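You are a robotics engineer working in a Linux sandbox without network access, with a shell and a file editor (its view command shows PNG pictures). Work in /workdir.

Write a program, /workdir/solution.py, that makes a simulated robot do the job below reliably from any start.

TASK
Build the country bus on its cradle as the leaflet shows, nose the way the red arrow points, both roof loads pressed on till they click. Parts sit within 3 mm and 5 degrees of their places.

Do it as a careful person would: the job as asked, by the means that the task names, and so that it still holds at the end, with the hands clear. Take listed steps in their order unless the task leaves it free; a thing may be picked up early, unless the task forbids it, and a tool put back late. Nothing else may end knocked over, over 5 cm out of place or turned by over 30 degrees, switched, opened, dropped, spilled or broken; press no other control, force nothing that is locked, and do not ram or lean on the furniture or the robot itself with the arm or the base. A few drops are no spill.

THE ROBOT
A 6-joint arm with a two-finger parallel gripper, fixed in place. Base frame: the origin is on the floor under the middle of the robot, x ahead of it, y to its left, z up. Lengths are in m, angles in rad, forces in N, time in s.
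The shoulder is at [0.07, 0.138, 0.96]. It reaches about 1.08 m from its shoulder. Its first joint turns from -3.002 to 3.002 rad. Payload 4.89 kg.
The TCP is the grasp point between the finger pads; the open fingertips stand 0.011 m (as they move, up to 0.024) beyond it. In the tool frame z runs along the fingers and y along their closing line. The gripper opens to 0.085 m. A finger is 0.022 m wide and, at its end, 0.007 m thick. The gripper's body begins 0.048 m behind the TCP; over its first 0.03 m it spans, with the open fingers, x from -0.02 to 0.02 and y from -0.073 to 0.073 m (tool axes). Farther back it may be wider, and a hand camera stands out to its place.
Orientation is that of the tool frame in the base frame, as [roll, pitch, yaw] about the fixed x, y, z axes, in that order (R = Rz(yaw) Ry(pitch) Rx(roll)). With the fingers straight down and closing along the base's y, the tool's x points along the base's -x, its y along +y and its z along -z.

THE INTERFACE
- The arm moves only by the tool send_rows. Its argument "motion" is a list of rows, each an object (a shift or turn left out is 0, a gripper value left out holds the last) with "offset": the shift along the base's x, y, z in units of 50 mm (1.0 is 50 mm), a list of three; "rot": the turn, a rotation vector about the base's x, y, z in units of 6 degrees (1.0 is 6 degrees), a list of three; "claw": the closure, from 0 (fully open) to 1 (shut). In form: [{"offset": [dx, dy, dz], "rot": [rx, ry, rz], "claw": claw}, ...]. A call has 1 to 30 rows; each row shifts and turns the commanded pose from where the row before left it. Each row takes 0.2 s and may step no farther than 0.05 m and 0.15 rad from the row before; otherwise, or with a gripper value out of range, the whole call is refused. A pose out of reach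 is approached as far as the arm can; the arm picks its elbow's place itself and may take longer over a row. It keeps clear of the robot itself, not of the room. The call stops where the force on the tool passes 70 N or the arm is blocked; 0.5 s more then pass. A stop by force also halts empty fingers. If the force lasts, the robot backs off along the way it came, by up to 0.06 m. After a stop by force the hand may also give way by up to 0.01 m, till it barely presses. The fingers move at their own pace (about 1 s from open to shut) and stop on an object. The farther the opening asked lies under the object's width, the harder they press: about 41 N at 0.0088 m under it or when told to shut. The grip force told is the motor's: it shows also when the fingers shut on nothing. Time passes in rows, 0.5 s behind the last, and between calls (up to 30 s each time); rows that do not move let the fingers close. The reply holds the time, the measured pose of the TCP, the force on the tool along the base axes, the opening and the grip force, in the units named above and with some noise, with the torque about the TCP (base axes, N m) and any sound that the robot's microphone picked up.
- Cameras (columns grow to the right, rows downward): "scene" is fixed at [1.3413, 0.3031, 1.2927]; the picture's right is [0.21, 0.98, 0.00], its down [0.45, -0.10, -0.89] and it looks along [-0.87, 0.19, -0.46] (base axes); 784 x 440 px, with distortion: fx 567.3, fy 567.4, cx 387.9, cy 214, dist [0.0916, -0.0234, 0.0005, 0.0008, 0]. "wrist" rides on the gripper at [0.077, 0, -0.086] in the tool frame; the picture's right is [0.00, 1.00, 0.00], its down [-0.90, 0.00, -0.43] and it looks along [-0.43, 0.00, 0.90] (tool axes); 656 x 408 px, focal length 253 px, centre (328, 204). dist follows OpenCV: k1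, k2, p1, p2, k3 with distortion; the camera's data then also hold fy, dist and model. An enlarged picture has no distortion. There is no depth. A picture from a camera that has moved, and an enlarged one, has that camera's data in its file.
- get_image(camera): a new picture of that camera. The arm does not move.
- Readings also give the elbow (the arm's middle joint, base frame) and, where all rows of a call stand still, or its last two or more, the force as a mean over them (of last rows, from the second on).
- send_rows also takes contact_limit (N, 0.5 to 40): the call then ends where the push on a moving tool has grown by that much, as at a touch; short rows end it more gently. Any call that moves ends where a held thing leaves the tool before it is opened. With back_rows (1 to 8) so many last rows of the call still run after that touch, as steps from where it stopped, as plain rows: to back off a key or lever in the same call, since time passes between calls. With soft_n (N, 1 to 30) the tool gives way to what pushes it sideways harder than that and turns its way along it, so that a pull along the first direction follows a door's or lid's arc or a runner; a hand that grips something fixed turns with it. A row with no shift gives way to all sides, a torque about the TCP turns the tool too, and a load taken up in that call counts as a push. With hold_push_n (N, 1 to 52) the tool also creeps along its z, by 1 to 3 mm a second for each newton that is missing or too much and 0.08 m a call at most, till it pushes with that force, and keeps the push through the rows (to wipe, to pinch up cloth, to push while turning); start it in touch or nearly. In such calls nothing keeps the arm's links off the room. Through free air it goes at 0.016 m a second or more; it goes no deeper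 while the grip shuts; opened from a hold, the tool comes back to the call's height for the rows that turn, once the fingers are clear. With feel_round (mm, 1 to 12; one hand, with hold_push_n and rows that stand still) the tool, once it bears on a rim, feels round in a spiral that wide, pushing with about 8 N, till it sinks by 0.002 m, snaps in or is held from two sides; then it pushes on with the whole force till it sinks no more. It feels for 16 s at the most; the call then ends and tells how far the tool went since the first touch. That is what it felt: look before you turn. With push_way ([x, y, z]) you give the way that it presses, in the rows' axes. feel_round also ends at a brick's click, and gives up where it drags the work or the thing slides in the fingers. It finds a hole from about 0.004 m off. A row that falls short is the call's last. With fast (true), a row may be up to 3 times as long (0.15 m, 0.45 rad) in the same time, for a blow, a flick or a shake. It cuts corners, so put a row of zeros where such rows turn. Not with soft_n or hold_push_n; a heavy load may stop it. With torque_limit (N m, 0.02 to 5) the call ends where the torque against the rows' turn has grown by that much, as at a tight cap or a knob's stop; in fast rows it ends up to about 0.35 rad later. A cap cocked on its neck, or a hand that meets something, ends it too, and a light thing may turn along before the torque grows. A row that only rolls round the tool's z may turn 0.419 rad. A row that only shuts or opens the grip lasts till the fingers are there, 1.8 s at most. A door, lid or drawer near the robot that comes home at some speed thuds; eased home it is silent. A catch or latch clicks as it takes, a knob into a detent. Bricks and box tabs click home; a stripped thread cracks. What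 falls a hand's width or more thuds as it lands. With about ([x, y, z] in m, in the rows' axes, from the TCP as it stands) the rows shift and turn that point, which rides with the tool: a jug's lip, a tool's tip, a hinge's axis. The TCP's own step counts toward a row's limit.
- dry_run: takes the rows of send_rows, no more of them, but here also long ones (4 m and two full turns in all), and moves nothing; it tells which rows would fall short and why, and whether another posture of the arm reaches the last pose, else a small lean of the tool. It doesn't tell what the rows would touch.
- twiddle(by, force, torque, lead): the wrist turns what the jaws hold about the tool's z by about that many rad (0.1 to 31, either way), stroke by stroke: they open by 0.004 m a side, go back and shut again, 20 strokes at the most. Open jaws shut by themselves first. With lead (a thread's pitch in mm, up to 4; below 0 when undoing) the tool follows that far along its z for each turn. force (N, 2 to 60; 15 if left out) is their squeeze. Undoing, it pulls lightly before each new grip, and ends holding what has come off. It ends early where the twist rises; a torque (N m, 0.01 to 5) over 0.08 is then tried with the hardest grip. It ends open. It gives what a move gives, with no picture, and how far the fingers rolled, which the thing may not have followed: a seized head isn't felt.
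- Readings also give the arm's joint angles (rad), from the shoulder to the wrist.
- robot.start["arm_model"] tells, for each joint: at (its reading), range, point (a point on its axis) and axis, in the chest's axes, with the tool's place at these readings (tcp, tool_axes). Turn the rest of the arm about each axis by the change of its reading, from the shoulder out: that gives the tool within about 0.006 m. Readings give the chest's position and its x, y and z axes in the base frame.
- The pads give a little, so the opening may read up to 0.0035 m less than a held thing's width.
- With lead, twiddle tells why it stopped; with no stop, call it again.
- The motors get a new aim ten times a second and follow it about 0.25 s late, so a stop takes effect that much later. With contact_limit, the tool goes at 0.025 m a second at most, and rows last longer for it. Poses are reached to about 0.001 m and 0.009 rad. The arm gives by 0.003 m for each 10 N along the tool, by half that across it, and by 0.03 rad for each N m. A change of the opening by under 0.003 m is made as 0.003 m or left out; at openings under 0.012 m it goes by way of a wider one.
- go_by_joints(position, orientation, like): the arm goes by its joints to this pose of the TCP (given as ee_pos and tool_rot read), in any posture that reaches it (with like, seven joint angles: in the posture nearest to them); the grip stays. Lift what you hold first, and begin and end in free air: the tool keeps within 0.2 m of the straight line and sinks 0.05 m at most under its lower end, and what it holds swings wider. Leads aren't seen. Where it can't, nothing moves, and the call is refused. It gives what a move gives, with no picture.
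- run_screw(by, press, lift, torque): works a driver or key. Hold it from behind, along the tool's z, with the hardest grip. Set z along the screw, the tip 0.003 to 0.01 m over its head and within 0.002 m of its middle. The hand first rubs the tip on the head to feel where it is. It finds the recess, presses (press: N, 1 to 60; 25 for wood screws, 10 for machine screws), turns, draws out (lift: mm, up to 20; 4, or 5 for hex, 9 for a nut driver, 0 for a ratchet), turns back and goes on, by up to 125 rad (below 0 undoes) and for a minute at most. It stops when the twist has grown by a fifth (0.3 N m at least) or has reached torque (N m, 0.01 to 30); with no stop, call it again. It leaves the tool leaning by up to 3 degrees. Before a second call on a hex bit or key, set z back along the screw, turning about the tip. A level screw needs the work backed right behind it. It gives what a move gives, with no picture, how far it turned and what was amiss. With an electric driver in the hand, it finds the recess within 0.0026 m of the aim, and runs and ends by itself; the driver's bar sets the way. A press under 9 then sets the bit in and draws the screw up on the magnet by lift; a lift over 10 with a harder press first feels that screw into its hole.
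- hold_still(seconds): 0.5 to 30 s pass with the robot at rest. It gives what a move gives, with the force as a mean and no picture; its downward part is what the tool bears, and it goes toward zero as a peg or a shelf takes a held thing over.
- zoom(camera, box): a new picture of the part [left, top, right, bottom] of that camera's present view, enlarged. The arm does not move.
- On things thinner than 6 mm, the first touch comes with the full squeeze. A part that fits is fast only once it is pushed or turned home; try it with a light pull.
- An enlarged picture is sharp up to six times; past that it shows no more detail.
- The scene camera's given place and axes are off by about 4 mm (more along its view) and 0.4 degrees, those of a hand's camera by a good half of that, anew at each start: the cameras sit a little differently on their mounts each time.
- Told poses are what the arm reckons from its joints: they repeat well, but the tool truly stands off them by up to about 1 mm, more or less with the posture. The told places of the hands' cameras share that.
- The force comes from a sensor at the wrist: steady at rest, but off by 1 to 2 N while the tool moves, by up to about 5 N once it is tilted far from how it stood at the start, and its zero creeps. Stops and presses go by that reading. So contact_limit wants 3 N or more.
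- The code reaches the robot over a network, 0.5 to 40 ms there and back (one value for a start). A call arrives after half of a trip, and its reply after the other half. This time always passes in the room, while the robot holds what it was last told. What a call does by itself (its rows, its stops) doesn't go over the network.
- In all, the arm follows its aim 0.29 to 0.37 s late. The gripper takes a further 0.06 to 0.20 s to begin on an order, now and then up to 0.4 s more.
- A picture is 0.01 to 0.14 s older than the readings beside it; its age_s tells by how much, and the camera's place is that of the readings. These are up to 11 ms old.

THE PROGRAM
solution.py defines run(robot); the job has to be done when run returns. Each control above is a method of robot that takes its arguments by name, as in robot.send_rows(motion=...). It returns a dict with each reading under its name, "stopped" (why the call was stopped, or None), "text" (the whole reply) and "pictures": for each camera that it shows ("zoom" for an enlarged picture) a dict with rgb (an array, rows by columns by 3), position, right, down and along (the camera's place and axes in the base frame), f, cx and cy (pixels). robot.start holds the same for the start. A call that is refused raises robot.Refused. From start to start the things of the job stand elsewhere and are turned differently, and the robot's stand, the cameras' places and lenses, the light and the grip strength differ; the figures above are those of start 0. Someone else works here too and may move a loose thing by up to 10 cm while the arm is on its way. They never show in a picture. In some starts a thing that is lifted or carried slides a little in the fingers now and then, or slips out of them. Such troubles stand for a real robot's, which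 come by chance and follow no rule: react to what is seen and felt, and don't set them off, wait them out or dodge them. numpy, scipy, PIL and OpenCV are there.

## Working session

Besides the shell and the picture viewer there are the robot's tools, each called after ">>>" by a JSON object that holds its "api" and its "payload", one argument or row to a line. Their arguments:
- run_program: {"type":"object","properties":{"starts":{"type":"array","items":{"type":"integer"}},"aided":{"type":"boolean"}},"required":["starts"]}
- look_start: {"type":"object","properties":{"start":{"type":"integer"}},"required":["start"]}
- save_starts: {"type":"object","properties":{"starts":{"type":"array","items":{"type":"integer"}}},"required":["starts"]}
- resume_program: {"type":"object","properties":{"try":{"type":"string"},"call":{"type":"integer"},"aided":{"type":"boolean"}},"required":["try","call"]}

Start 0 reads:
time_s: 0.0
ee_pos: [0.5516, 0.0983, 1.0125]
tool_rot: [3.141, 0.0, -3.142]
ft_force: [0.0, 0.0, 0.0]
wrist_torque: [0.0, 0.0, 0.0]
grip_width: 0.0851
gripper_force: 0.1
joint angles: [-0.072, 0.031, 0.0, 1.878, 1.909, 1.571, -0.072]
elbow: [0.074, 0.0061, 1.3849]
chest position: [0.0, 0.0, 0.9599]
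chest axes: [[1.0, -0.0004, 0.0], [0.0004, 1.0, 0.0], [0.0, 0.0, 1.0]]
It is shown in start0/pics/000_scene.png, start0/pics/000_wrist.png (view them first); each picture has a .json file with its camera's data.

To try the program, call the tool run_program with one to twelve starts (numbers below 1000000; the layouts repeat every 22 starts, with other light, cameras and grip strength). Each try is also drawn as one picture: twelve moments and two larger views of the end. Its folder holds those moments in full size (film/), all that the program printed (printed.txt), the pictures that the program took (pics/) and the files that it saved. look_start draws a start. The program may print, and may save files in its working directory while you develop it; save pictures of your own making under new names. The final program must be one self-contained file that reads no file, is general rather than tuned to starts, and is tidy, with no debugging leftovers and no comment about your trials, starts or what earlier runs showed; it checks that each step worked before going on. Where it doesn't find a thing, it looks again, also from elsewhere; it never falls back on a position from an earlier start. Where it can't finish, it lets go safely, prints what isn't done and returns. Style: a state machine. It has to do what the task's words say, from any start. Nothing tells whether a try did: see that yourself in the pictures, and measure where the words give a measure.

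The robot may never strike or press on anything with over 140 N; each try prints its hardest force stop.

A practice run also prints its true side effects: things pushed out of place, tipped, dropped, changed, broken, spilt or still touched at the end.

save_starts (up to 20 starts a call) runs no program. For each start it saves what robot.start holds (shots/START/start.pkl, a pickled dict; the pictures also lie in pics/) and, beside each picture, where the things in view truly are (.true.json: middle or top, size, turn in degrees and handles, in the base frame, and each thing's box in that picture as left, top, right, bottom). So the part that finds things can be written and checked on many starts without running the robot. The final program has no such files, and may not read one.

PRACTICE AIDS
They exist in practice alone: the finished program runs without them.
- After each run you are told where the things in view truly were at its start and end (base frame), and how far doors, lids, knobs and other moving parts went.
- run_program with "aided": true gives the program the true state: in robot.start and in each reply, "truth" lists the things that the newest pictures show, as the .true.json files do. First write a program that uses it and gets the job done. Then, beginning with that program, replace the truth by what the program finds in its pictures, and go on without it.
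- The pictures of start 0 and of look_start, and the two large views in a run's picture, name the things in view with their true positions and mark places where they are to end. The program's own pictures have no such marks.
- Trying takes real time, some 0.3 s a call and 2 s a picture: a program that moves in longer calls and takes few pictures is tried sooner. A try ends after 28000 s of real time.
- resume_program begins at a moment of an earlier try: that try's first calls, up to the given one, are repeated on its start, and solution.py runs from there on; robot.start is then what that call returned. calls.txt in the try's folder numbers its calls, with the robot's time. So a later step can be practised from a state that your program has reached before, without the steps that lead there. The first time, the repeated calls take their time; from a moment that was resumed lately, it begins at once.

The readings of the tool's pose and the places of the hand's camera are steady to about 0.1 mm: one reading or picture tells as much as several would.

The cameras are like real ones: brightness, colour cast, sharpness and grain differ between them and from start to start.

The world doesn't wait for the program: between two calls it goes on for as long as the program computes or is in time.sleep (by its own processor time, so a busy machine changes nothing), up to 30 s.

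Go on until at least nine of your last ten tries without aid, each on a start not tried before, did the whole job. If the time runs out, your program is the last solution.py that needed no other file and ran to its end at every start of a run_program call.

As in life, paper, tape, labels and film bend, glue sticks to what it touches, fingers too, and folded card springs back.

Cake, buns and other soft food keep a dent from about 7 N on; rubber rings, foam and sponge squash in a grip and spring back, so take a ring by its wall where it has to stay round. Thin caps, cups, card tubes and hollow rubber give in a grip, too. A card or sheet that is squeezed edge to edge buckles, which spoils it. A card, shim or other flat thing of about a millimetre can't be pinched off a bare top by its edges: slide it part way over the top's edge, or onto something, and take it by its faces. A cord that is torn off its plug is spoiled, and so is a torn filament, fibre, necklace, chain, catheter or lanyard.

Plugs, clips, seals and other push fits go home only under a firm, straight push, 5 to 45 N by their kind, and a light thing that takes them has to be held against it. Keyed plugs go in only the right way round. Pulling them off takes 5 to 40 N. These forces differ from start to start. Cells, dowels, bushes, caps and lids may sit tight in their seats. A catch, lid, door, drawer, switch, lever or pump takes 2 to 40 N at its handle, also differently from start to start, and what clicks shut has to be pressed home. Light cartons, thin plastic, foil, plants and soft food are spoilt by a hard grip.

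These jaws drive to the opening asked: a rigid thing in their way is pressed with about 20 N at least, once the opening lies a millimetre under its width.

```bash
cd /workdir; ls -laR . | head -50; cat start0/pics/*.json; nproc; free -g; python3 -c "import cv2, numpy, scipy; print(cv2.__version__, numpy.__version__, scipy.__version__)"
```

```text
.:
total 16
drwxr-xr-x  4 agent agent 4096 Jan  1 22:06 .
drwxr-xr-x 22 root  root  4096 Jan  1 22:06 ..
drwxr-xr-x  2 agent agent 4096 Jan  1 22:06 pics
drwxr-xr-x  3 agent agent 4096 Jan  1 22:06 start0

./pics:
total 8
drwxr-xr-x 2 agent agent 4096 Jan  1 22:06 .
drwxr-xr-x 4 agent agent 4096 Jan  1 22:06 ..

./start0:
total 12
drwxr-xr-x 3 agent agent 4096 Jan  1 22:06 .
drwxr-xr-x 4 agent agent 4096 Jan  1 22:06 ..
drwxr-xr-x 2 agent agent 4096 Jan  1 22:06 pics

./start0/pics:
total 976
drwxr-xr-x 2 agent agent   4096 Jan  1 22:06 .
drwxr-xr-x 3 agent agent   4096 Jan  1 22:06 ..
-rw-r--r-- 1 agent agent    274 Jan  1  1970 000_scene.json
-rw-r--r-- 1 agent agent 566935 Jan  1  1970 000_scene.png
-rw-r--r-- 1 agent agent    192 Jan  1  1970 000_wrist.json
-rw-r--r-- 1 agent agent 409726 Jan  1  1970 000_wrist.png
{"position": [1.3413, 0.3031, 1.2927], "right": [0.2094, 0.9778, 0.0], "down": [0.4522, -0.0968, -0.8867], "along": [-0.867, 0.1857, -0.4624], "f": 567.3, "cx": 387.9, "cy": 214.0, "fy": 567.4, "dist": [0.0916, -0.0234, 0.0005, 0.0008, 0], "model": "radial", "age_s": 0.066}{"position": [0.475, 0.0989, 1.0976], "right": [0.0003, 1.0, -0.0005], "down": [0.9028, -0.0001, 0.43], "along": [0.43, -0.0006, -0.9028], "f": 253.3, "cx": 328.0, "cy": 204.0, "age_s": 0.044}2
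               total        used        free      shared  buff/cache   available
Mem:               3           0           3           0           0           3
Swap:              0           0           0
4.12.0 2.3.5 1.16.1
```

View /workdir/start0/pics/000_scene.png

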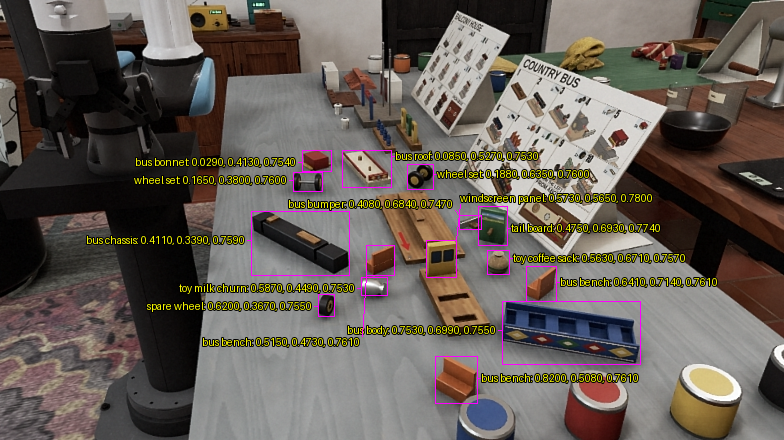

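View /workdir/start0/pics/000_wrist.png

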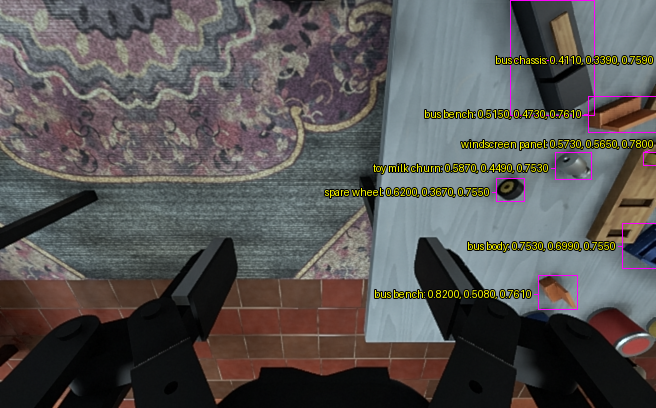

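>>> {"api": "save_starts", "payload": {
  "starts": [0,1,2,3,4,5,6,7,8,9,10,11,12,13,14,15,16,17,18,19]
}}

```text
shots/0: start.pkl, pics/000_scene.true.json, pics/000_wrist.true.json
shots/1: start.pkl, pics/000_scene.true.json, pics/000_wrist.true.json
shots/2: start.pkl, pics/000_scene.true.json, pics/000_wrist.true.json
shots/3: start.pkl, pics/000_scene.true.json, pics/000_wrist.true.json
shots/4: start.pkl, pics/000_scene.true.json, pics/000_wrist.true.json
shots/5: start.pkl, pics/000_scene.true.json, pics/000_wrist.true.json
shots/6: start.pkl, pics/000_scene.true.json, pics/000_wrist.true.json
shots/7: start.pkl, pics/000_scene.true.json, pics/000_wrist.true.json
shots/8: start.pkl, pics/000_scene.true.json, pics/000_wrist.true.json
shots/9: start.pkl, pics/000_scene.true.json, pics/000_wrist.true.json
shots/10: start.pkl, pics/000_scene.true.json, pics/000_wrist.true.json
shots/11: start.pkl, pics/000_scene.true.json, pics/000_wrist.true.json
shots/12: start.pkl, pics/000_scene.true.json, pics/000_wrist.true.json
shots/13: start.pkl, pics/000_scene.true.json, pics/000_wrist.true.json
shots/14: start.pkl, pics/000_scene.true.json, pics/000_wrist.true.json
shots/15: start.pkl, pics/000_scene.true.json, pics/000_wrist.true.json
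shots/16: start.pkl, pics/000_scene.true.json, pics/000_wrist.true.json
shots/17: start.pkl, pics/000_scene.true.json, pics/000_wrist.true.json
shots/18: start.pkl, pics/000_scene.true.json, pics/000_wrist.true.json
shots/19: start.pkl, pics/000_scene.true.json, pics/000_wrist.true.json
```

>>> {"api": "look_start", "payload": {
  "start": 1
}}

```text
time_s: 0.0
ee_pos: [0.0077, 0.5218, 1.0881]
tool_rot: [3.141, 0.0, 3.14]
ft_force: [0.0, 0.0, 0.0]
wrist_torque: [0.0, 0.0, 0.0]
grip_width: 0.0852
gripper_force: 0.1
joint angles: [1.412, 0.044, 0.0, 1.667, 1.71, 1.571, 1.414]
elbow: [0.056, 0.0199, 1.385]
chest position: [-0.0001, 0.0001, 0.9602]
chest axes: [[1.0, -0.0004, 0.0], [0.0004, 1.0, 0.0], [0.0, 0.0, 1.0]]
pictures: runs/002_start1/pics/000_scene.png, runs/002_start1/pics/000_wrist.png
```

```bash
cd /workdir; cat shots/0/pics/000_scene.true.json; echo; cat shots/0/pics/000_wrist.true.json; echo; python3 -c "
import pickle
d=pickle.load(open('shots/0/start.pkl','rb'))
for k,v in d.items():
    if k!='pictures': print(k,v)
for k,v in d['pictures'].items():
    print(k,{a:(b if a!='rgb' else b.shape) for a,b in v.items()})
"; ls -R runs shots/0
```

```text
{"time_s": 0.0, "things": [{"name": "bus chassis", "centre": [0.411, 0.339, 0.759], "size": [0.23, 0.035, 0.038], "yaw": -145.0, "tilt": 0, "foot_top_z": [0.74, 0.778], "box": [251, 211, 349, 275]}, {"name": "wheel set", "centre": [0.188, 0.635, 0.76], "size": [0.039, 0.058, 0.039], "yaw": -131.0, "tilt": 0, "foot_top_z": [0.74, 0.779], "box": [407, 164, 433, 189]}, {"name": "wheel set", "centre": [0.165, 0.38, 0.76], "size": [0.039, 0.058, 0.039], "yaw": 163.0, "tilt": 0, "foot_top_z": [0.74, 0.779], "box": [293, 172, 322, 191]}, {"name": "bus bumper", "centre": [0.408, 0.684, 0.747], "size": [0.026, 0.056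, 0.014], "yaw": -158.0, "tilt": 0, "foot_top_z": [0.74, 0.754], "box": [459, 215, 481, 229]}, {"name": "bus bonnet", "centre": [0.029, 0.413, 0.754], "size": [0.054, 0.058, 0.028], "yaw": -157.0, "tilt": 0, "foot_top_z": [0.74, 0.768], "box": [302, 150, 331, 171]}, {"name": "bus body", "centre": [0.753, 0.699, 0.755], "size": [0.178, 0.058, 0.03], "yaw": -117.0, "tilt": 0, "foot_top_z": [0.74, 0.77], "box": [502, 301, 640, 364]}, {"name": "bus bench", "centre": [0.641, 0.714, 0.761], "size": [0.022, 0.046, 0.042], "yaw": -147.0, "tilt": 0, "foot_top_z": [0.74, 0.782], "box": [526, 266, 556, 301]}, {"name": "bus bench", "centre": [0.82, 0.508, 0.761], "size": [0.022, 0.046, 0.042], "yaw": -51.0, "tilt": 0, "foot_top_z": [0.74, 0.782], "box": [435, 356, 477, 403]}, {"name": "bus bench", "centre": [0.515, 0.473, 0.761], "size": [0.022, 0.046, 0.042], "yaw": -154.0, "tilt": 0, "foot_top_z": [0.74, 0.782], "box": [366, 245, 394, 275]}, {"name": "windscreen panel", "centre": [0.573, 0.565, 0.78], "size": [0.012, 0.046, 0.068], "yaw": 0.0, "tilt": 0, "foot_top_z": [0.746, 0.814], "box": [426, 240, 456, 277]}, {"name": "tail board", "centre": [0.475, 0.693, 0.774], "size": [0.029, 0.046, 0.068], "yaw": 142.0, "tilt": 0, "foot_top_z": [0.74, 0.808], "box": [478, 206, 507, 245]}, {"name": "spare wheel", "centre": [0.62, 0.367, 0.755], "size": [0.012, 0.031, 0.031], "yaw": 57.0, "tilt": 0, "foot_top_z": [0.74, 0.771], "box": [318, 294, 334, 316]}, {"name": "bus roof", "centre": [0.085, 0.527, 0.753], "size": [0.188, 0.058, 0.026], "yaw": 10.0, "tilt": 0, "foot_top_z": [0.74, 0.766], "box": [342, 150, 391, 187]}, {"name": "toy milk churn", "centre": [0.587, 0.449, 0.753], "size": [0.026, 0.026, 0.035], "yaw": 57.0, "tilt": 90, "foot_top_z": [0.74, 0.766], "box": [361, 277, 387, 295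]}, {"name": "toy coffee sack", "centre": [0.563, 0.671, 0.757], "size": [0.036, 0.036, 0.034], "yaw": -145.0, "tilt": 0, "foot_top_z": [0.74, 0.774], "box": [487, 250, 509, 274]}]}
{"time_s": 0.0, "things": [{"name": "bus chassis", "centre": [0.411, 0.339, 0.759], "size": [0.23, 0.035, 0.038], "yaw": -145.0, "tilt": 0, "foot_top_z": [0.74, 0.778], "box": [510, 0, 594, 115]}, {"name": "wheel set", "centre": [0.188, 0.635, 0.76], "size": [0.039, 0.058, 0.039], "yaw": -131.0, "tilt": 0, "foot_top_z": [0.74, 0.779]}, {"name": "wheel set", "centre": [0.165, 0.38, 0.76], "size": [0.039, 0.058, 0.039], "yaw": 163.0, "tilt": 0, "foot_top_z": [0.74, 0.779]}, {"name": "bus bumper", "centre": [0.408, 0.684, 0.747], "size": [0.026, 0.056, 0.014], "yaw": -158.0, "tilt": 0, "foot_top_z": [0.74, 0.754]}, {"name": "bus bonnet", "centre": [0.029, 0.413, 0.754], "size": [0.054, 0.058, 0.028], "yaw": -157.0, "tilt": 0, "foot_top_z": [0.74, 0.768]}, {"name": "bus body", "centre": [0.753, 0.699, 0.755], "size": [0.178, 0.058, 0.03], "yaw": -117.0, "tilt": 0, "foot_top_z": [0.74, 0.77], "box": [622, 223, 656, 268]}, {"name": "bus bench", "centre": [0.641, 0.714, 0.761], "size": [0.022, 0.046, 0.042], "yaw": -147.0, "tilt": 0, "foot_top_z": [0.74, 0.782]}, {"name": "bus bench", "centre": [0.82, 0.508, 0.761], "size": [0.022, 0.046, 0.042], "yaw": -51.0, "tilt": 0, "foot_top_z": [0.74, 0.782], "box": [538, 275, 577, 309]}, {"name": "bus bench", "centre": [0.515, 0.473, 0.761], "size": [0.022, 0.046, 0.042], "yaw": -154.0, "tilt": 0, "foot_top_z": [0.74, 0.782], "box": [588, 96, 656, 132]}, {"name": "windscreen panel", "centre": [0.573, 0.565, 0.78], "size": [0.012, 0.046, 0.068], "yaw": 0.0, "tilt": 0, "foot_top_z": [0.746, 0.814], "box": [643, 152, 656, 165]}, {"name": "tail board", "centre":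 [0.475, 0.693, 0.774], "size": [0.029, 0.046, 0.068], "yaw": 142.0, "tilt": 0, "foot_top_z": [0.74, 0.808]}, {"name": "spare wheel", "centre": [0.62, 0.367, 0.755], "size": [0.012, 0.031, 0.031], "yaw": 57.0, "tilt": 0, "foot_top_z": [0.74, 0.771], "box": [496, 178, 524, 201]}, {"name": "bus roof", "centre": [0.085, 0.527, 0.753], "size": [0.188, 0.058, 0.026], "yaw": 10.0, "tilt": 0, "foot_top_z": [0.74, 0.766]}, {"name": "toy milk churn", "centre": [0.587, 0.449, 0.753], "size": [0.026, 0.026, 0.035], "yaw": 57.0, "tilt": 90, "foot_top_z": [0.74, 0.766], "box": [555, 152, 591, 179]}, {"name": "toy coffee sack", "centre": [0.563, 0.671, 0.757], "size": [0.036, 0.036, 0.034], "yaw": -145.0, "tilt": 0, "foot_top_z": [0.74, 0.774]}]}
stopped None
text time_s: 0.0
ee_pos: [0.5516, 0.0983, 1.0125]
tool_rot: [3.141, 0.0, -3.142]
ft_force: [0.0, 0.0, 0.0]
wrist_torque: [0.0, 0.0, 0.0]
grip_width: 0.0851
gripper_force: 0.1
joint angles: [-0.072, 0.031, 0.0, 1.878, 1.909, 1.571, -0.072]
elbow: [0.074, 0.0061, 1.3849]
chest position: [0.0, 0.0, 0.9599]
chest axes: [[1.0, -0.0004, 0.0], [0.0004, 1.0, 0.0], [0.0, 0.0, 1.0]]
time_s 0.0
ee_pos [0.5516, 0.0983, 1.0125]
tool_rot [3.141, 0.0, -3.142]
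ft_force [0.0, 0.0, 0.0]
wrist_torque [0.0, 0.0, 0.0]
grip_width 0.0851
gripper_force 0.1
joint angles [-0.072, 0.031, 0.0, 1.878, 1.909, 1.571, -0.072]
elbow [0.074, 0.0061, 1.3849]
chest position [0.0, 0.0, 0.9599]
chest axes [[1.0, -0.0004, 0.0], [0.0004, 1.0, 0.0], [0.0, 0.0, 1.0]]
arm_model {'at': [-0.07226, 0.03107, 0.0, 1.87832, 1.90991, 1.57115, -0.07208], 'range': [[-2.96706, 2.96706], [-1.65806, 1.95477], [0.0, 0.0], [0.03491, 2.86234], [-1.15192, 4.76475], [-2.96706, 2.96706], [-3.05433, 3.05433]], 'point': [[0.06, 0.0, 0.0], [0.07, 0.1376, 0.0], [0.07, 0.1376, 0.0], [0.0737, 0.006, 0.4248], [0.4424, -0.0206, 0.2946], [0.4516, 0.106, 0.2946], [0.5514, 0.0988, 0.1946]], 'axis': [[0.0, 0.0, 1.0], [0.0721, 0.9974, 0.0], [0.0, 0.0, 0.0], [0.0721, 0.9974, 0.0], [-0.0721, -0.9974, 0.0], [-0.9974, 0.0721, -0.0005], [0.0005, -0.0004, -1.0]], 'slides': [False, False, False, False, False, False, False], 'tcp': [0.5515, 0.0987, 0.0526], 'tool_axes': [[-1.0, 0.0, -0.0005], [0.0, 1.0, -0.0004], [0.0005, -0.0004, -1.0]]}
scene {'position': array([1.3413, 0.3031, 1.2927]), 'right': array([0.2094, 0.9778, 0.    ]), 'down': array([ 0.4522, -0.0968, -0.8867]), 'along': array([-0.867 ,  0.1857, -0.4624]), 'f': 567.3, 'cx': 387.9, 'cy': 214.0, 'fy': 567.4, 'dist': array([ 0.0916, -0.0234,  0.0005,  0.0008,  0.    ]), 'model': 'radial', 'age_s': 0.066, 'rgb': (440, 784, 3)}
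wrist {'position': array([0.475 , 0.0989, 1.0976]), 'right': array([ 3.e-04,  1.e+00, -5.e-04]), 'down': array([ 9.028e-01, -1.000e-04,  4.300e-01]), 'along': array([ 4.300e-01, -6.000e-04, -9.028e-01]), 'f': 253.3, 'cx': 328.0, 'cy': 204.0, 'age_s': 0.044, 'rgb': (408, 656, 3)}
runs:
002_start1

runs/002_start1:
pics

runs/002_start1/pics:
000_scene.json
000_scene.png
000_wrist.json
000_wrist.png

shots/0:
pics
start.pkl

shots/0/pics:
000_scene.json
000_scene.png
000_scene.true.json
000_wrist.json
000_wrist.png
000_wrist.true.json
```

View /workdir/runs/002_start1/pics/000_scene.png

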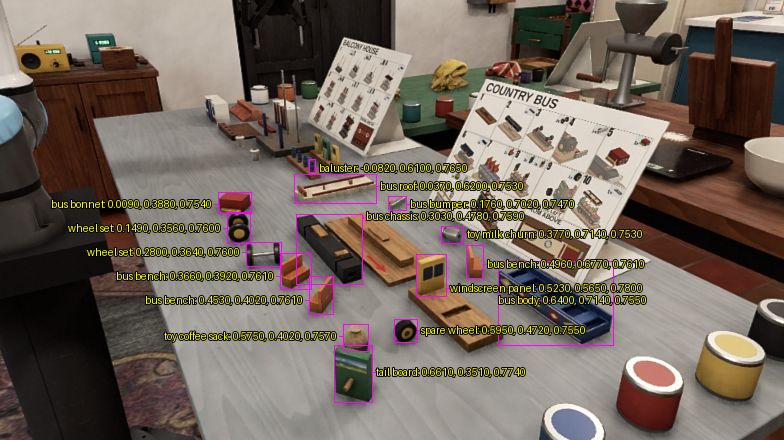

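View /workdir/runs/002_start1/pics/000_wrist.png

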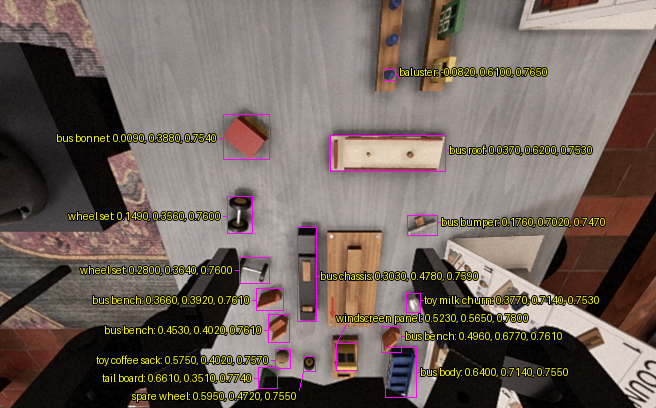

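```bash
cd /workdir; mkdir -p tmp; cat > tmp/mont.py <<'E'
import pickle, numpy as np, cv2, json
for g in range(0,20,6):
    ims=[]
    for s in range(g,min(g+6,20)):
        d=pickle.load(open(f'shots/{s}/start.pkl','rb'))
        im=d['pictures']['scene']['rgb'][:,:,::-1].copy()
        cv2.putText(im,str(s),(5,25),0,0.9,(0,255,255),2)
        ims.append(cv2.resize(im,(784,440)))
    while len(ims)<6: ims.append(np.zeros_like(ims[0]))
    cv2.imwrite(f'tmp/m{g}.png',np.vstack([np.hstack(ims[i:i+2]) for i in (0,2,4)]))
for s in range(20):
    d=pickle.load(open(f'shots/{s}/start.pkl','rb'))
    p=d['pictures']['scene'];w=d['pictures']['wrist']
    print(s,d['ee_pos'],d['tool_rot'],d['chest position'],np.round(p['position'],2),np.round(p['along'],2),p['f'],p['rgb'].shape,w['f'],w['rgb'].shape,w.get('dist'), d['joint angles'])
E
python3 tmp/mont.py
```

```text
0 [0.5516, 0.0983, 1.0125] [3.141, 0.0, -3.142] [0.0, 0.0, 0.9599] [1.34 0.3  1.29] [-0.87  0.19 -0.46] 567.3 (440, 784, 3) 253.3 (408, 656, 3) None [-0.072, 0.031, 0.0, 1.878, 1.909, 1.571, -0.072]
1 [0.0077, 0.5218, 1.0881] [3.141, 0.0, 3.14] [-0.0001, 0.0001, 0.9602] [1.14 0.13 1.25] [-0.78  0.45 -0.43] 539.9 (440, 784, 3) 253.3 (408, 656, 3) None [1.412, 0.044, 0.0, 1.667, 1.71, 1.571, 1.414]
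2 [0.5536, 0.0856, 1.0096] [3.141, 0.0, -3.141] [0.0002, -0.0, 0.9599] [ 1.39 -0.34  1.24] [-0.71  0.65 -0.28] 592.4 (440, 784, 3) 253.3 (408, 656, 3) None [-0.098, 0.033, 0.0, 1.885, 1.916, 1.571, -0.098]
3 [0.1615, 0.5062, 1.0814] [-3.141, -0.002, 3.141] [-0.0001, -0.0, 0.96] [1.27 0.22 1.23] [-0.88  0.28 -0.39] 592.4 (440, 784, 3) 253.3 (408, 656, 3) None [1.11, 0.026, 0.0, 1.702, 1.728, 1.569, 1.11]
4 [0.3348, 0.2817, 1.0259] [3.141, 0.0, -3.141] [-0.0, -0.0001, 0.96] [ 1.42 -0.18  1.19] [-0.75  0.6  -0.26] 592.4 (440, 784, 3) 253.3 (408, 656, 3) None [0.45, -0.257, 0.0, 2.094, 1.836, 1.571, 0.45]
5 [0.3228, 0.5523, 1.0152] [-3.14, 0.0, -3.141] [0.0, -0.0001, 0.96] [1.15 0.08 1.14] [-0.81  0.49 -0.33] 554.1 (440, 784, 3) 253.3 (408, 656, 3) None [0.908, 0.288, 0.0, 1.567, 1.854, 1.571, 0.906]
6 [0.2009, 0.5948, 1.0254] [3.141, 0.0, 3.142] [0.0, -0.0002, 0.9601] [1.47 0.02 1.22] [-0.89  0.37 -0.29] 592.4 (440, 784, 3) 253.3 (408, 656, 3) None [1.119, 0.281, 0.0, 1.55, 1.831, 1.571, 1.117]
7 [0.369, 0.44, 1.0707] [-3.142, -0.002, -3.142] [0.0002, -0.0001, 0.96] [1.3  0.41 1.19] [-0.9   0.15 -0.41] 510.8 (440, 784, 3) 253.3 (408, 656, 3) None [0.707, 0.084, 0.0, 1.669, 1.751, 1.571, 0.707]
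8 [0.3344, 0.366, 1.0254] [-3.14, 0.0, 3.14] [-0.0, -0.0, 0.96] [-0.32  0.05  1.22] [ 0.63  0.67 -0.38] 592.4 (440, 784, 3) 253.3 (408, 656, 3) None [0.63, -0.087, 0.0, 1.958, 1.869, 1.571, 0.632]
9 [0.2661, 0.5012, 1.0241] [3.141, 0.0, 3.142] [-0.0002, -0.0001, 0.96] [ 1.05 -0.28  1.27] [-0.58  0.72 -0.38] 592.4 (440, 784, 3) 253.3 (408, 656, 3) None [0.932, 0.119, 0.0, 1.752, 1.871, 1.573, 0.932]
10 [0.0762, 0.4496, 0.9992] [-3.141, -0.001, -3.141] [0.0001, 0.0001, 0.9601] [ 1.62 -0.07  1.34] [-0.84  0.38 -0.39] 592.4 (440, 784, 3) 253.3 (408, 656, 3) None [1.232, -0.084, 0.0, 2.026, 1.941, 1.571, 1.232]
11 [0.561, -0.0209, 1.0846] [-3.14, 0.0, -3.142] [0.0001, 0.0002, 0.96] [ 0.69 -1.14  1.45] [-0.03  0.89 -0.45] 592.4 (440, 784, 3) 253.3 (408, 656, 3) None [-0.312, -0.01, 0.0, 1.731, 1.721, 1.573, -0.312]
12 [0.3779, -0.3095, 1.0789] [3.142, 0.0, -3.14] [-0.0001, 0.0001, 0.96] [ 0.05 -1.14  1.27] [ 0.5   0.75 -0.44] 574.6 (440, 784, 3) 253.3 (408, 656, 3) None [-1.079, -0.152, 0.0, 1.874, 1.723, 1.571, -1.08]
13 [0.1122, 0.4519, 0.9866] [-3.141, 0.0, 3.141] [-0.0001, 0.0001, 0.96] [1.3  0.32 1.11] [-0.93  0.26 -0.27] 592.4 (440, 784, 3) 253.3 (408, 656, 3) None [1.157, -0.058, 0.0, 2.037, 1.979, 1.571, 1.157]
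14 [0.3048, 0.3946, 1.0616] [-3.141, 0.0, 3.142] [0.0002, 0.0, 0.9598] [-0.54  0.07  1.17] [ 0.81  0.48 -0.33] 592.4 (440, 784, 3) 253.3 (408, 656, 3) None [0.723, -0.093, 0.0, 1.868, 1.777, 1.571, 0.723]
15 [0.481, 0.2729, 1.0471] [3.142, 0.005, 3.134] [0.0001, -0.0001, 0.96] [-0.38  0.34  1.27] [ 0.85  0.21 -0.48] 560.2 (440, 784, 3) 253.3 (408, 656, 3) None [0.305, 0.005, 0.0, 1.815, 1.826, 1.573, 0.312]
16 [0.0546, 0.4728, 1.0932] [3.141, 0.0, 3.14] [0.0, 0.0, 0.9599] [ 1.09 -0.13  1.2 ] [-0.59  0.71 -0.38] 556.8 (440, 784, 3) 253.3 (408, 656, 3) None [1.295, -0.084, 0.0, 1.778, 1.695, 1.571, 1.297]
17 [0.2131, 0.3901, 1.0424] [3.14, 0.0, -3.141] [-0.0001, 0.0, 0.9601] [-0.32  0.18  1.28] [ 0.77  0.41 -0.5 ] 549.8 (440, 784, 3) 253.3 (408, 656, 3) None [0.871, -0.199, 0.0, 2.009, 1.81, 1.571, 0.871]
18 [0.2513, 0.3809, 1.0067] [-3.142, 0.0, -3.142] [-0.0001, 0.0001, 0.9601] [-0.48  0.98  1.13] [ 0.84 -0.43 -0.34] 522.6 (440, 784, 3) 253.3 (408, 656, 3) None [0.785, -0.154, 0.0, 2.066, 1.913, 1.571, 0.785]
19 [0.276, 0.4729, 1.0296] [3.142, 0.002, 3.142] [0.0001, -0.0, 0.96] [1.28 0.29 1.32] [-0.82  0.33 -0.47] 592.4 (440, 784, 3) 253.3 (408, 656, 3) None [0.883, 0.063, 0.0, 1.799, 1.862, 1.571, 0.883]
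```

View /workdir/tmp/m0.png

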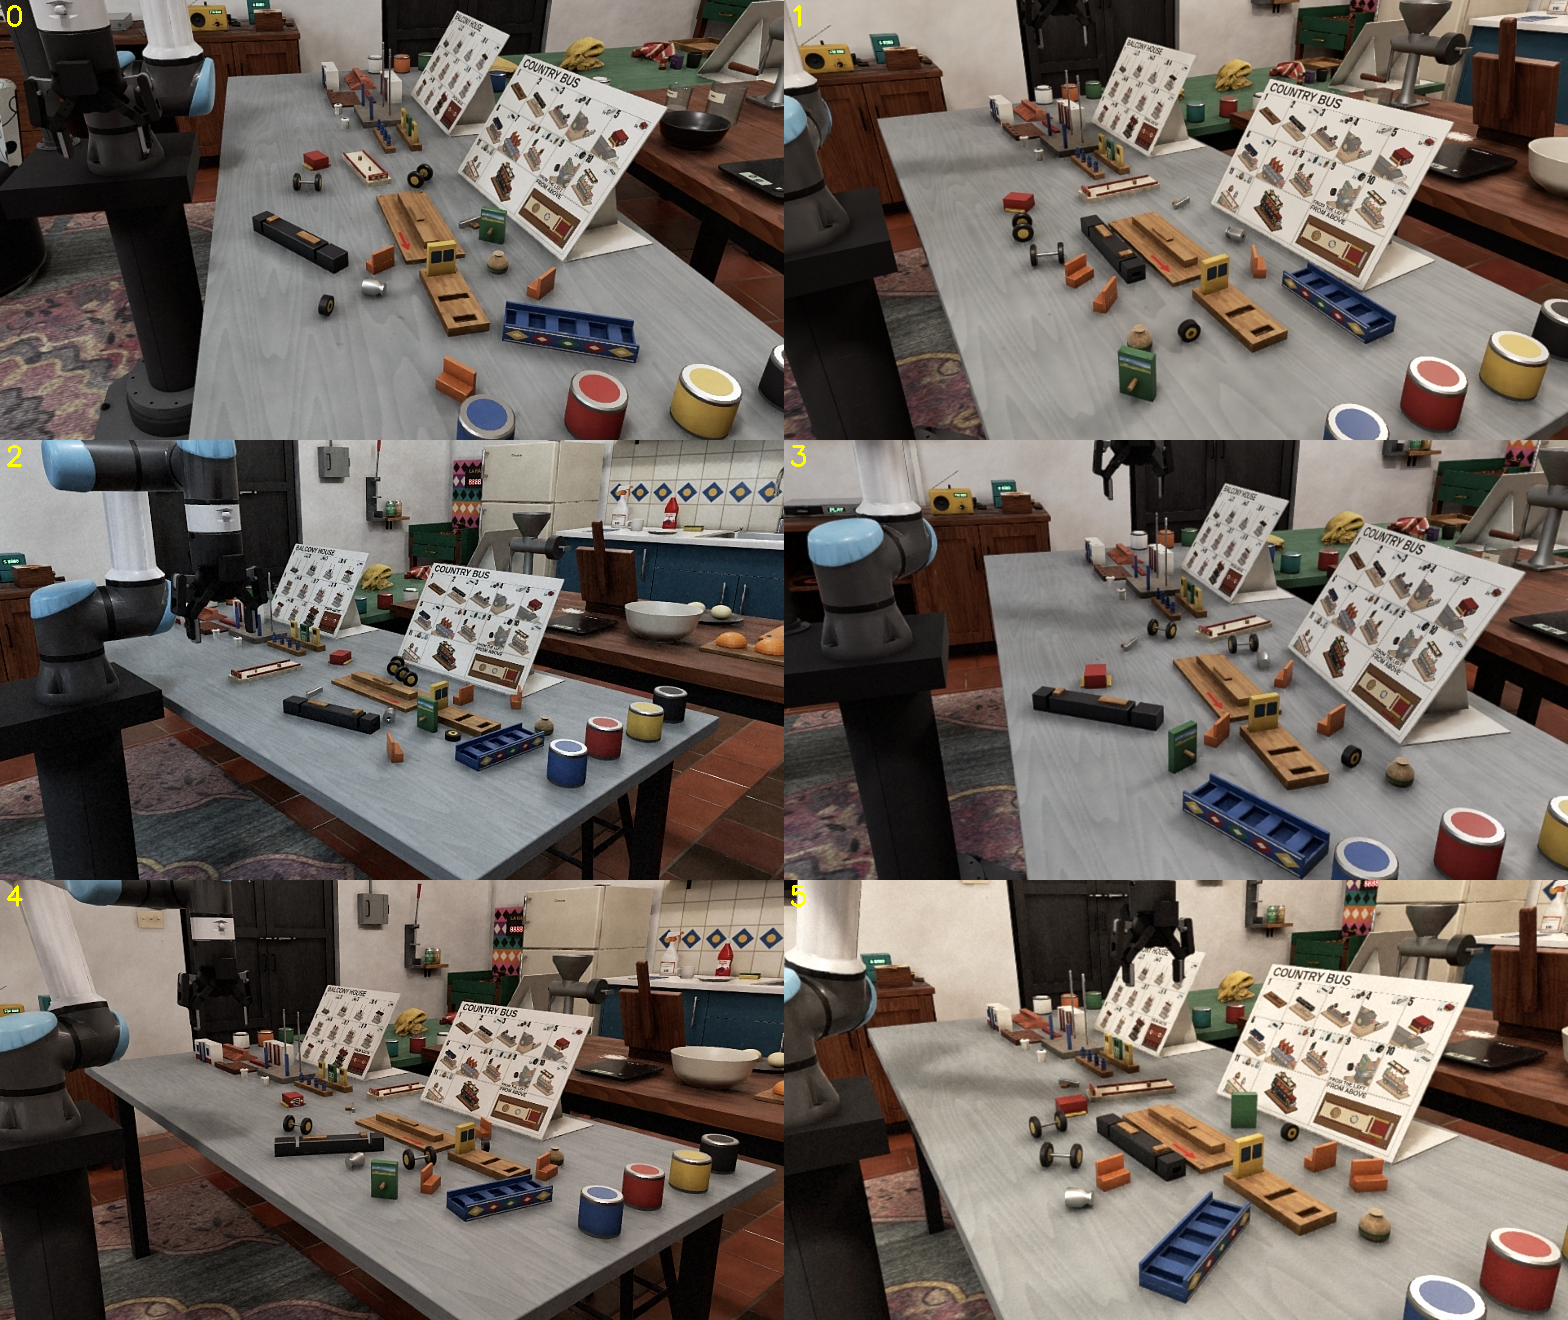

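View /workdir/tmp/m6.png

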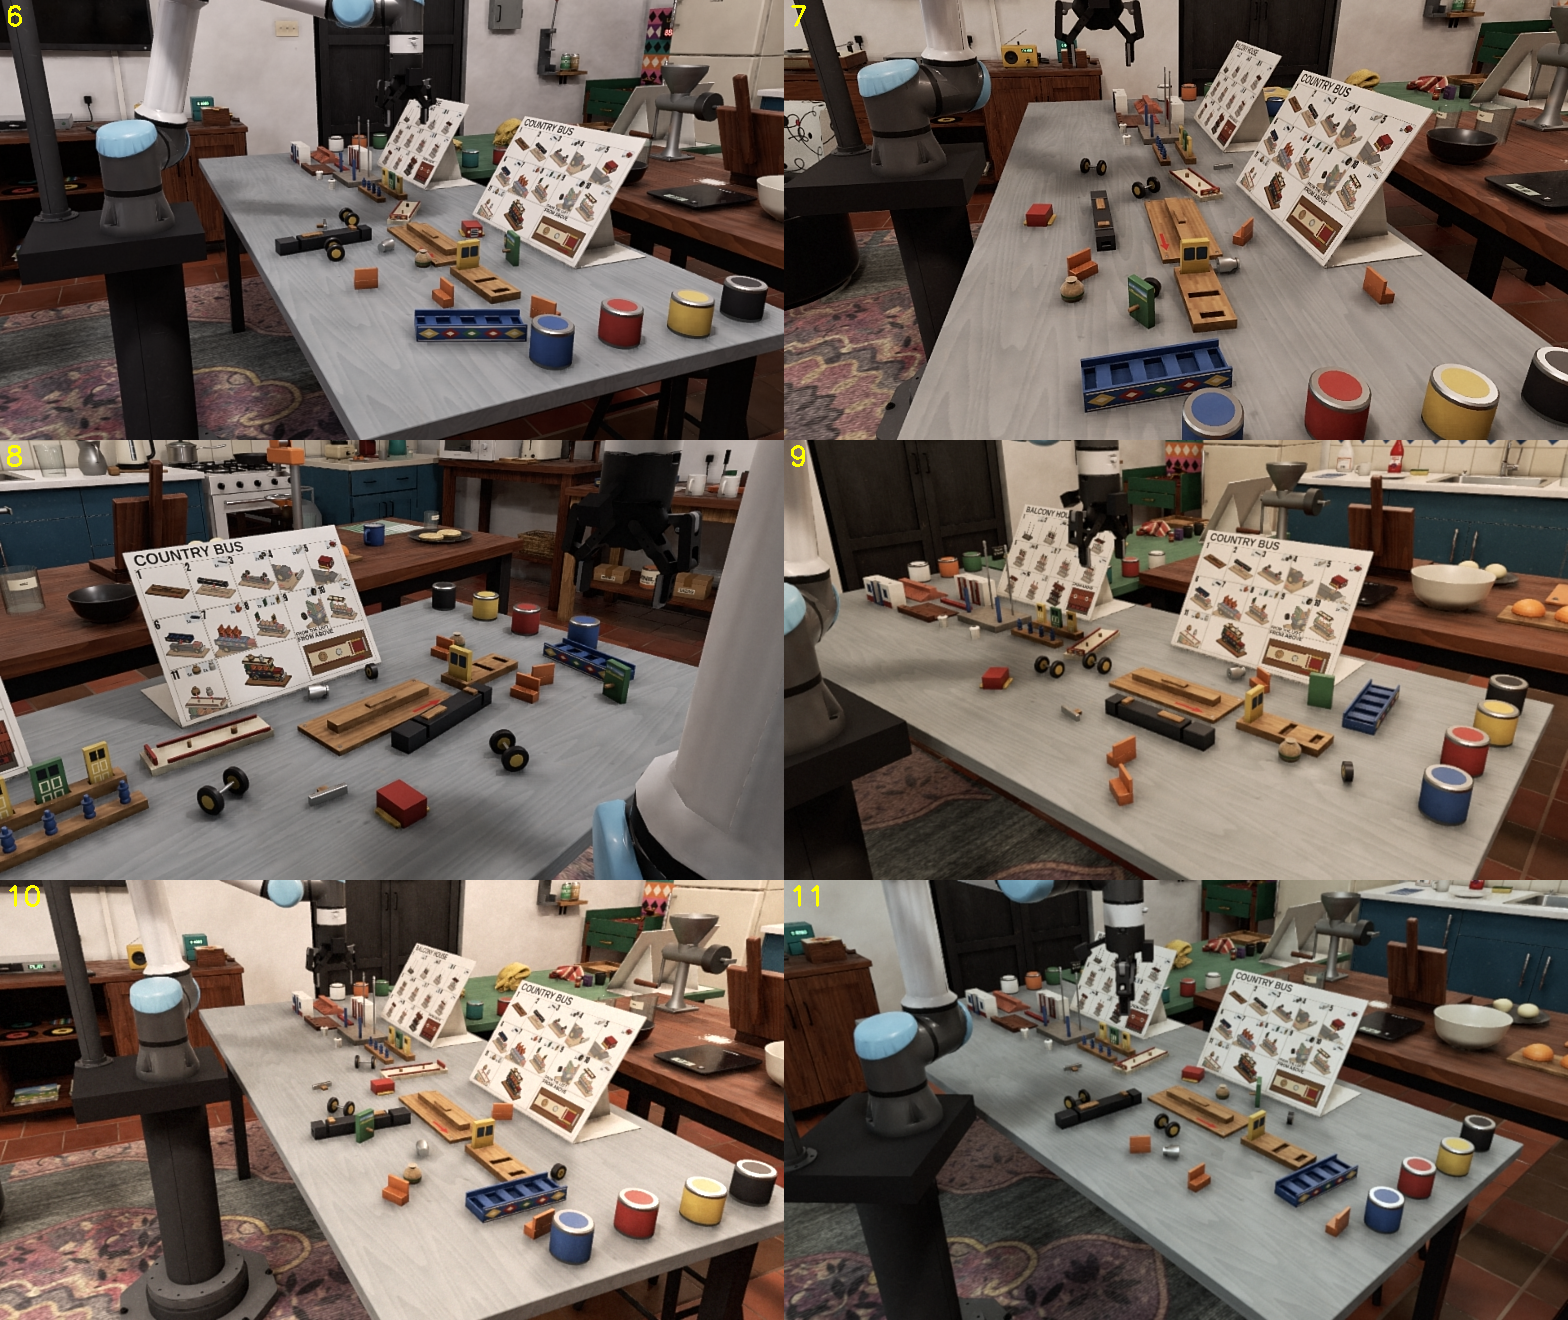

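>>> {"api": "save_starts", "payload": {
  "starts": [20,21,22,23,33,34]
}}

```text
shots/20: start.pkl, pics/000_scene.true.json, pics/000_wrist.true.json
shots/21: start.pkl, pics/000_scene.true.json, pics/000_wrist.true.json
shots/22: start.pkl, pics/000_scene.true.json, pics/000_wrist.true.json
shots/23: start.pkl, pics/000_scene.true.json, pics/000_wrist.true.json
shots/33: start.pkl, pics/000_scene.true.json, pics/000_wrist.true.json
shots/34: start.pkl, pics/000_scene.true.json, pics/000_wrist.true.json
```

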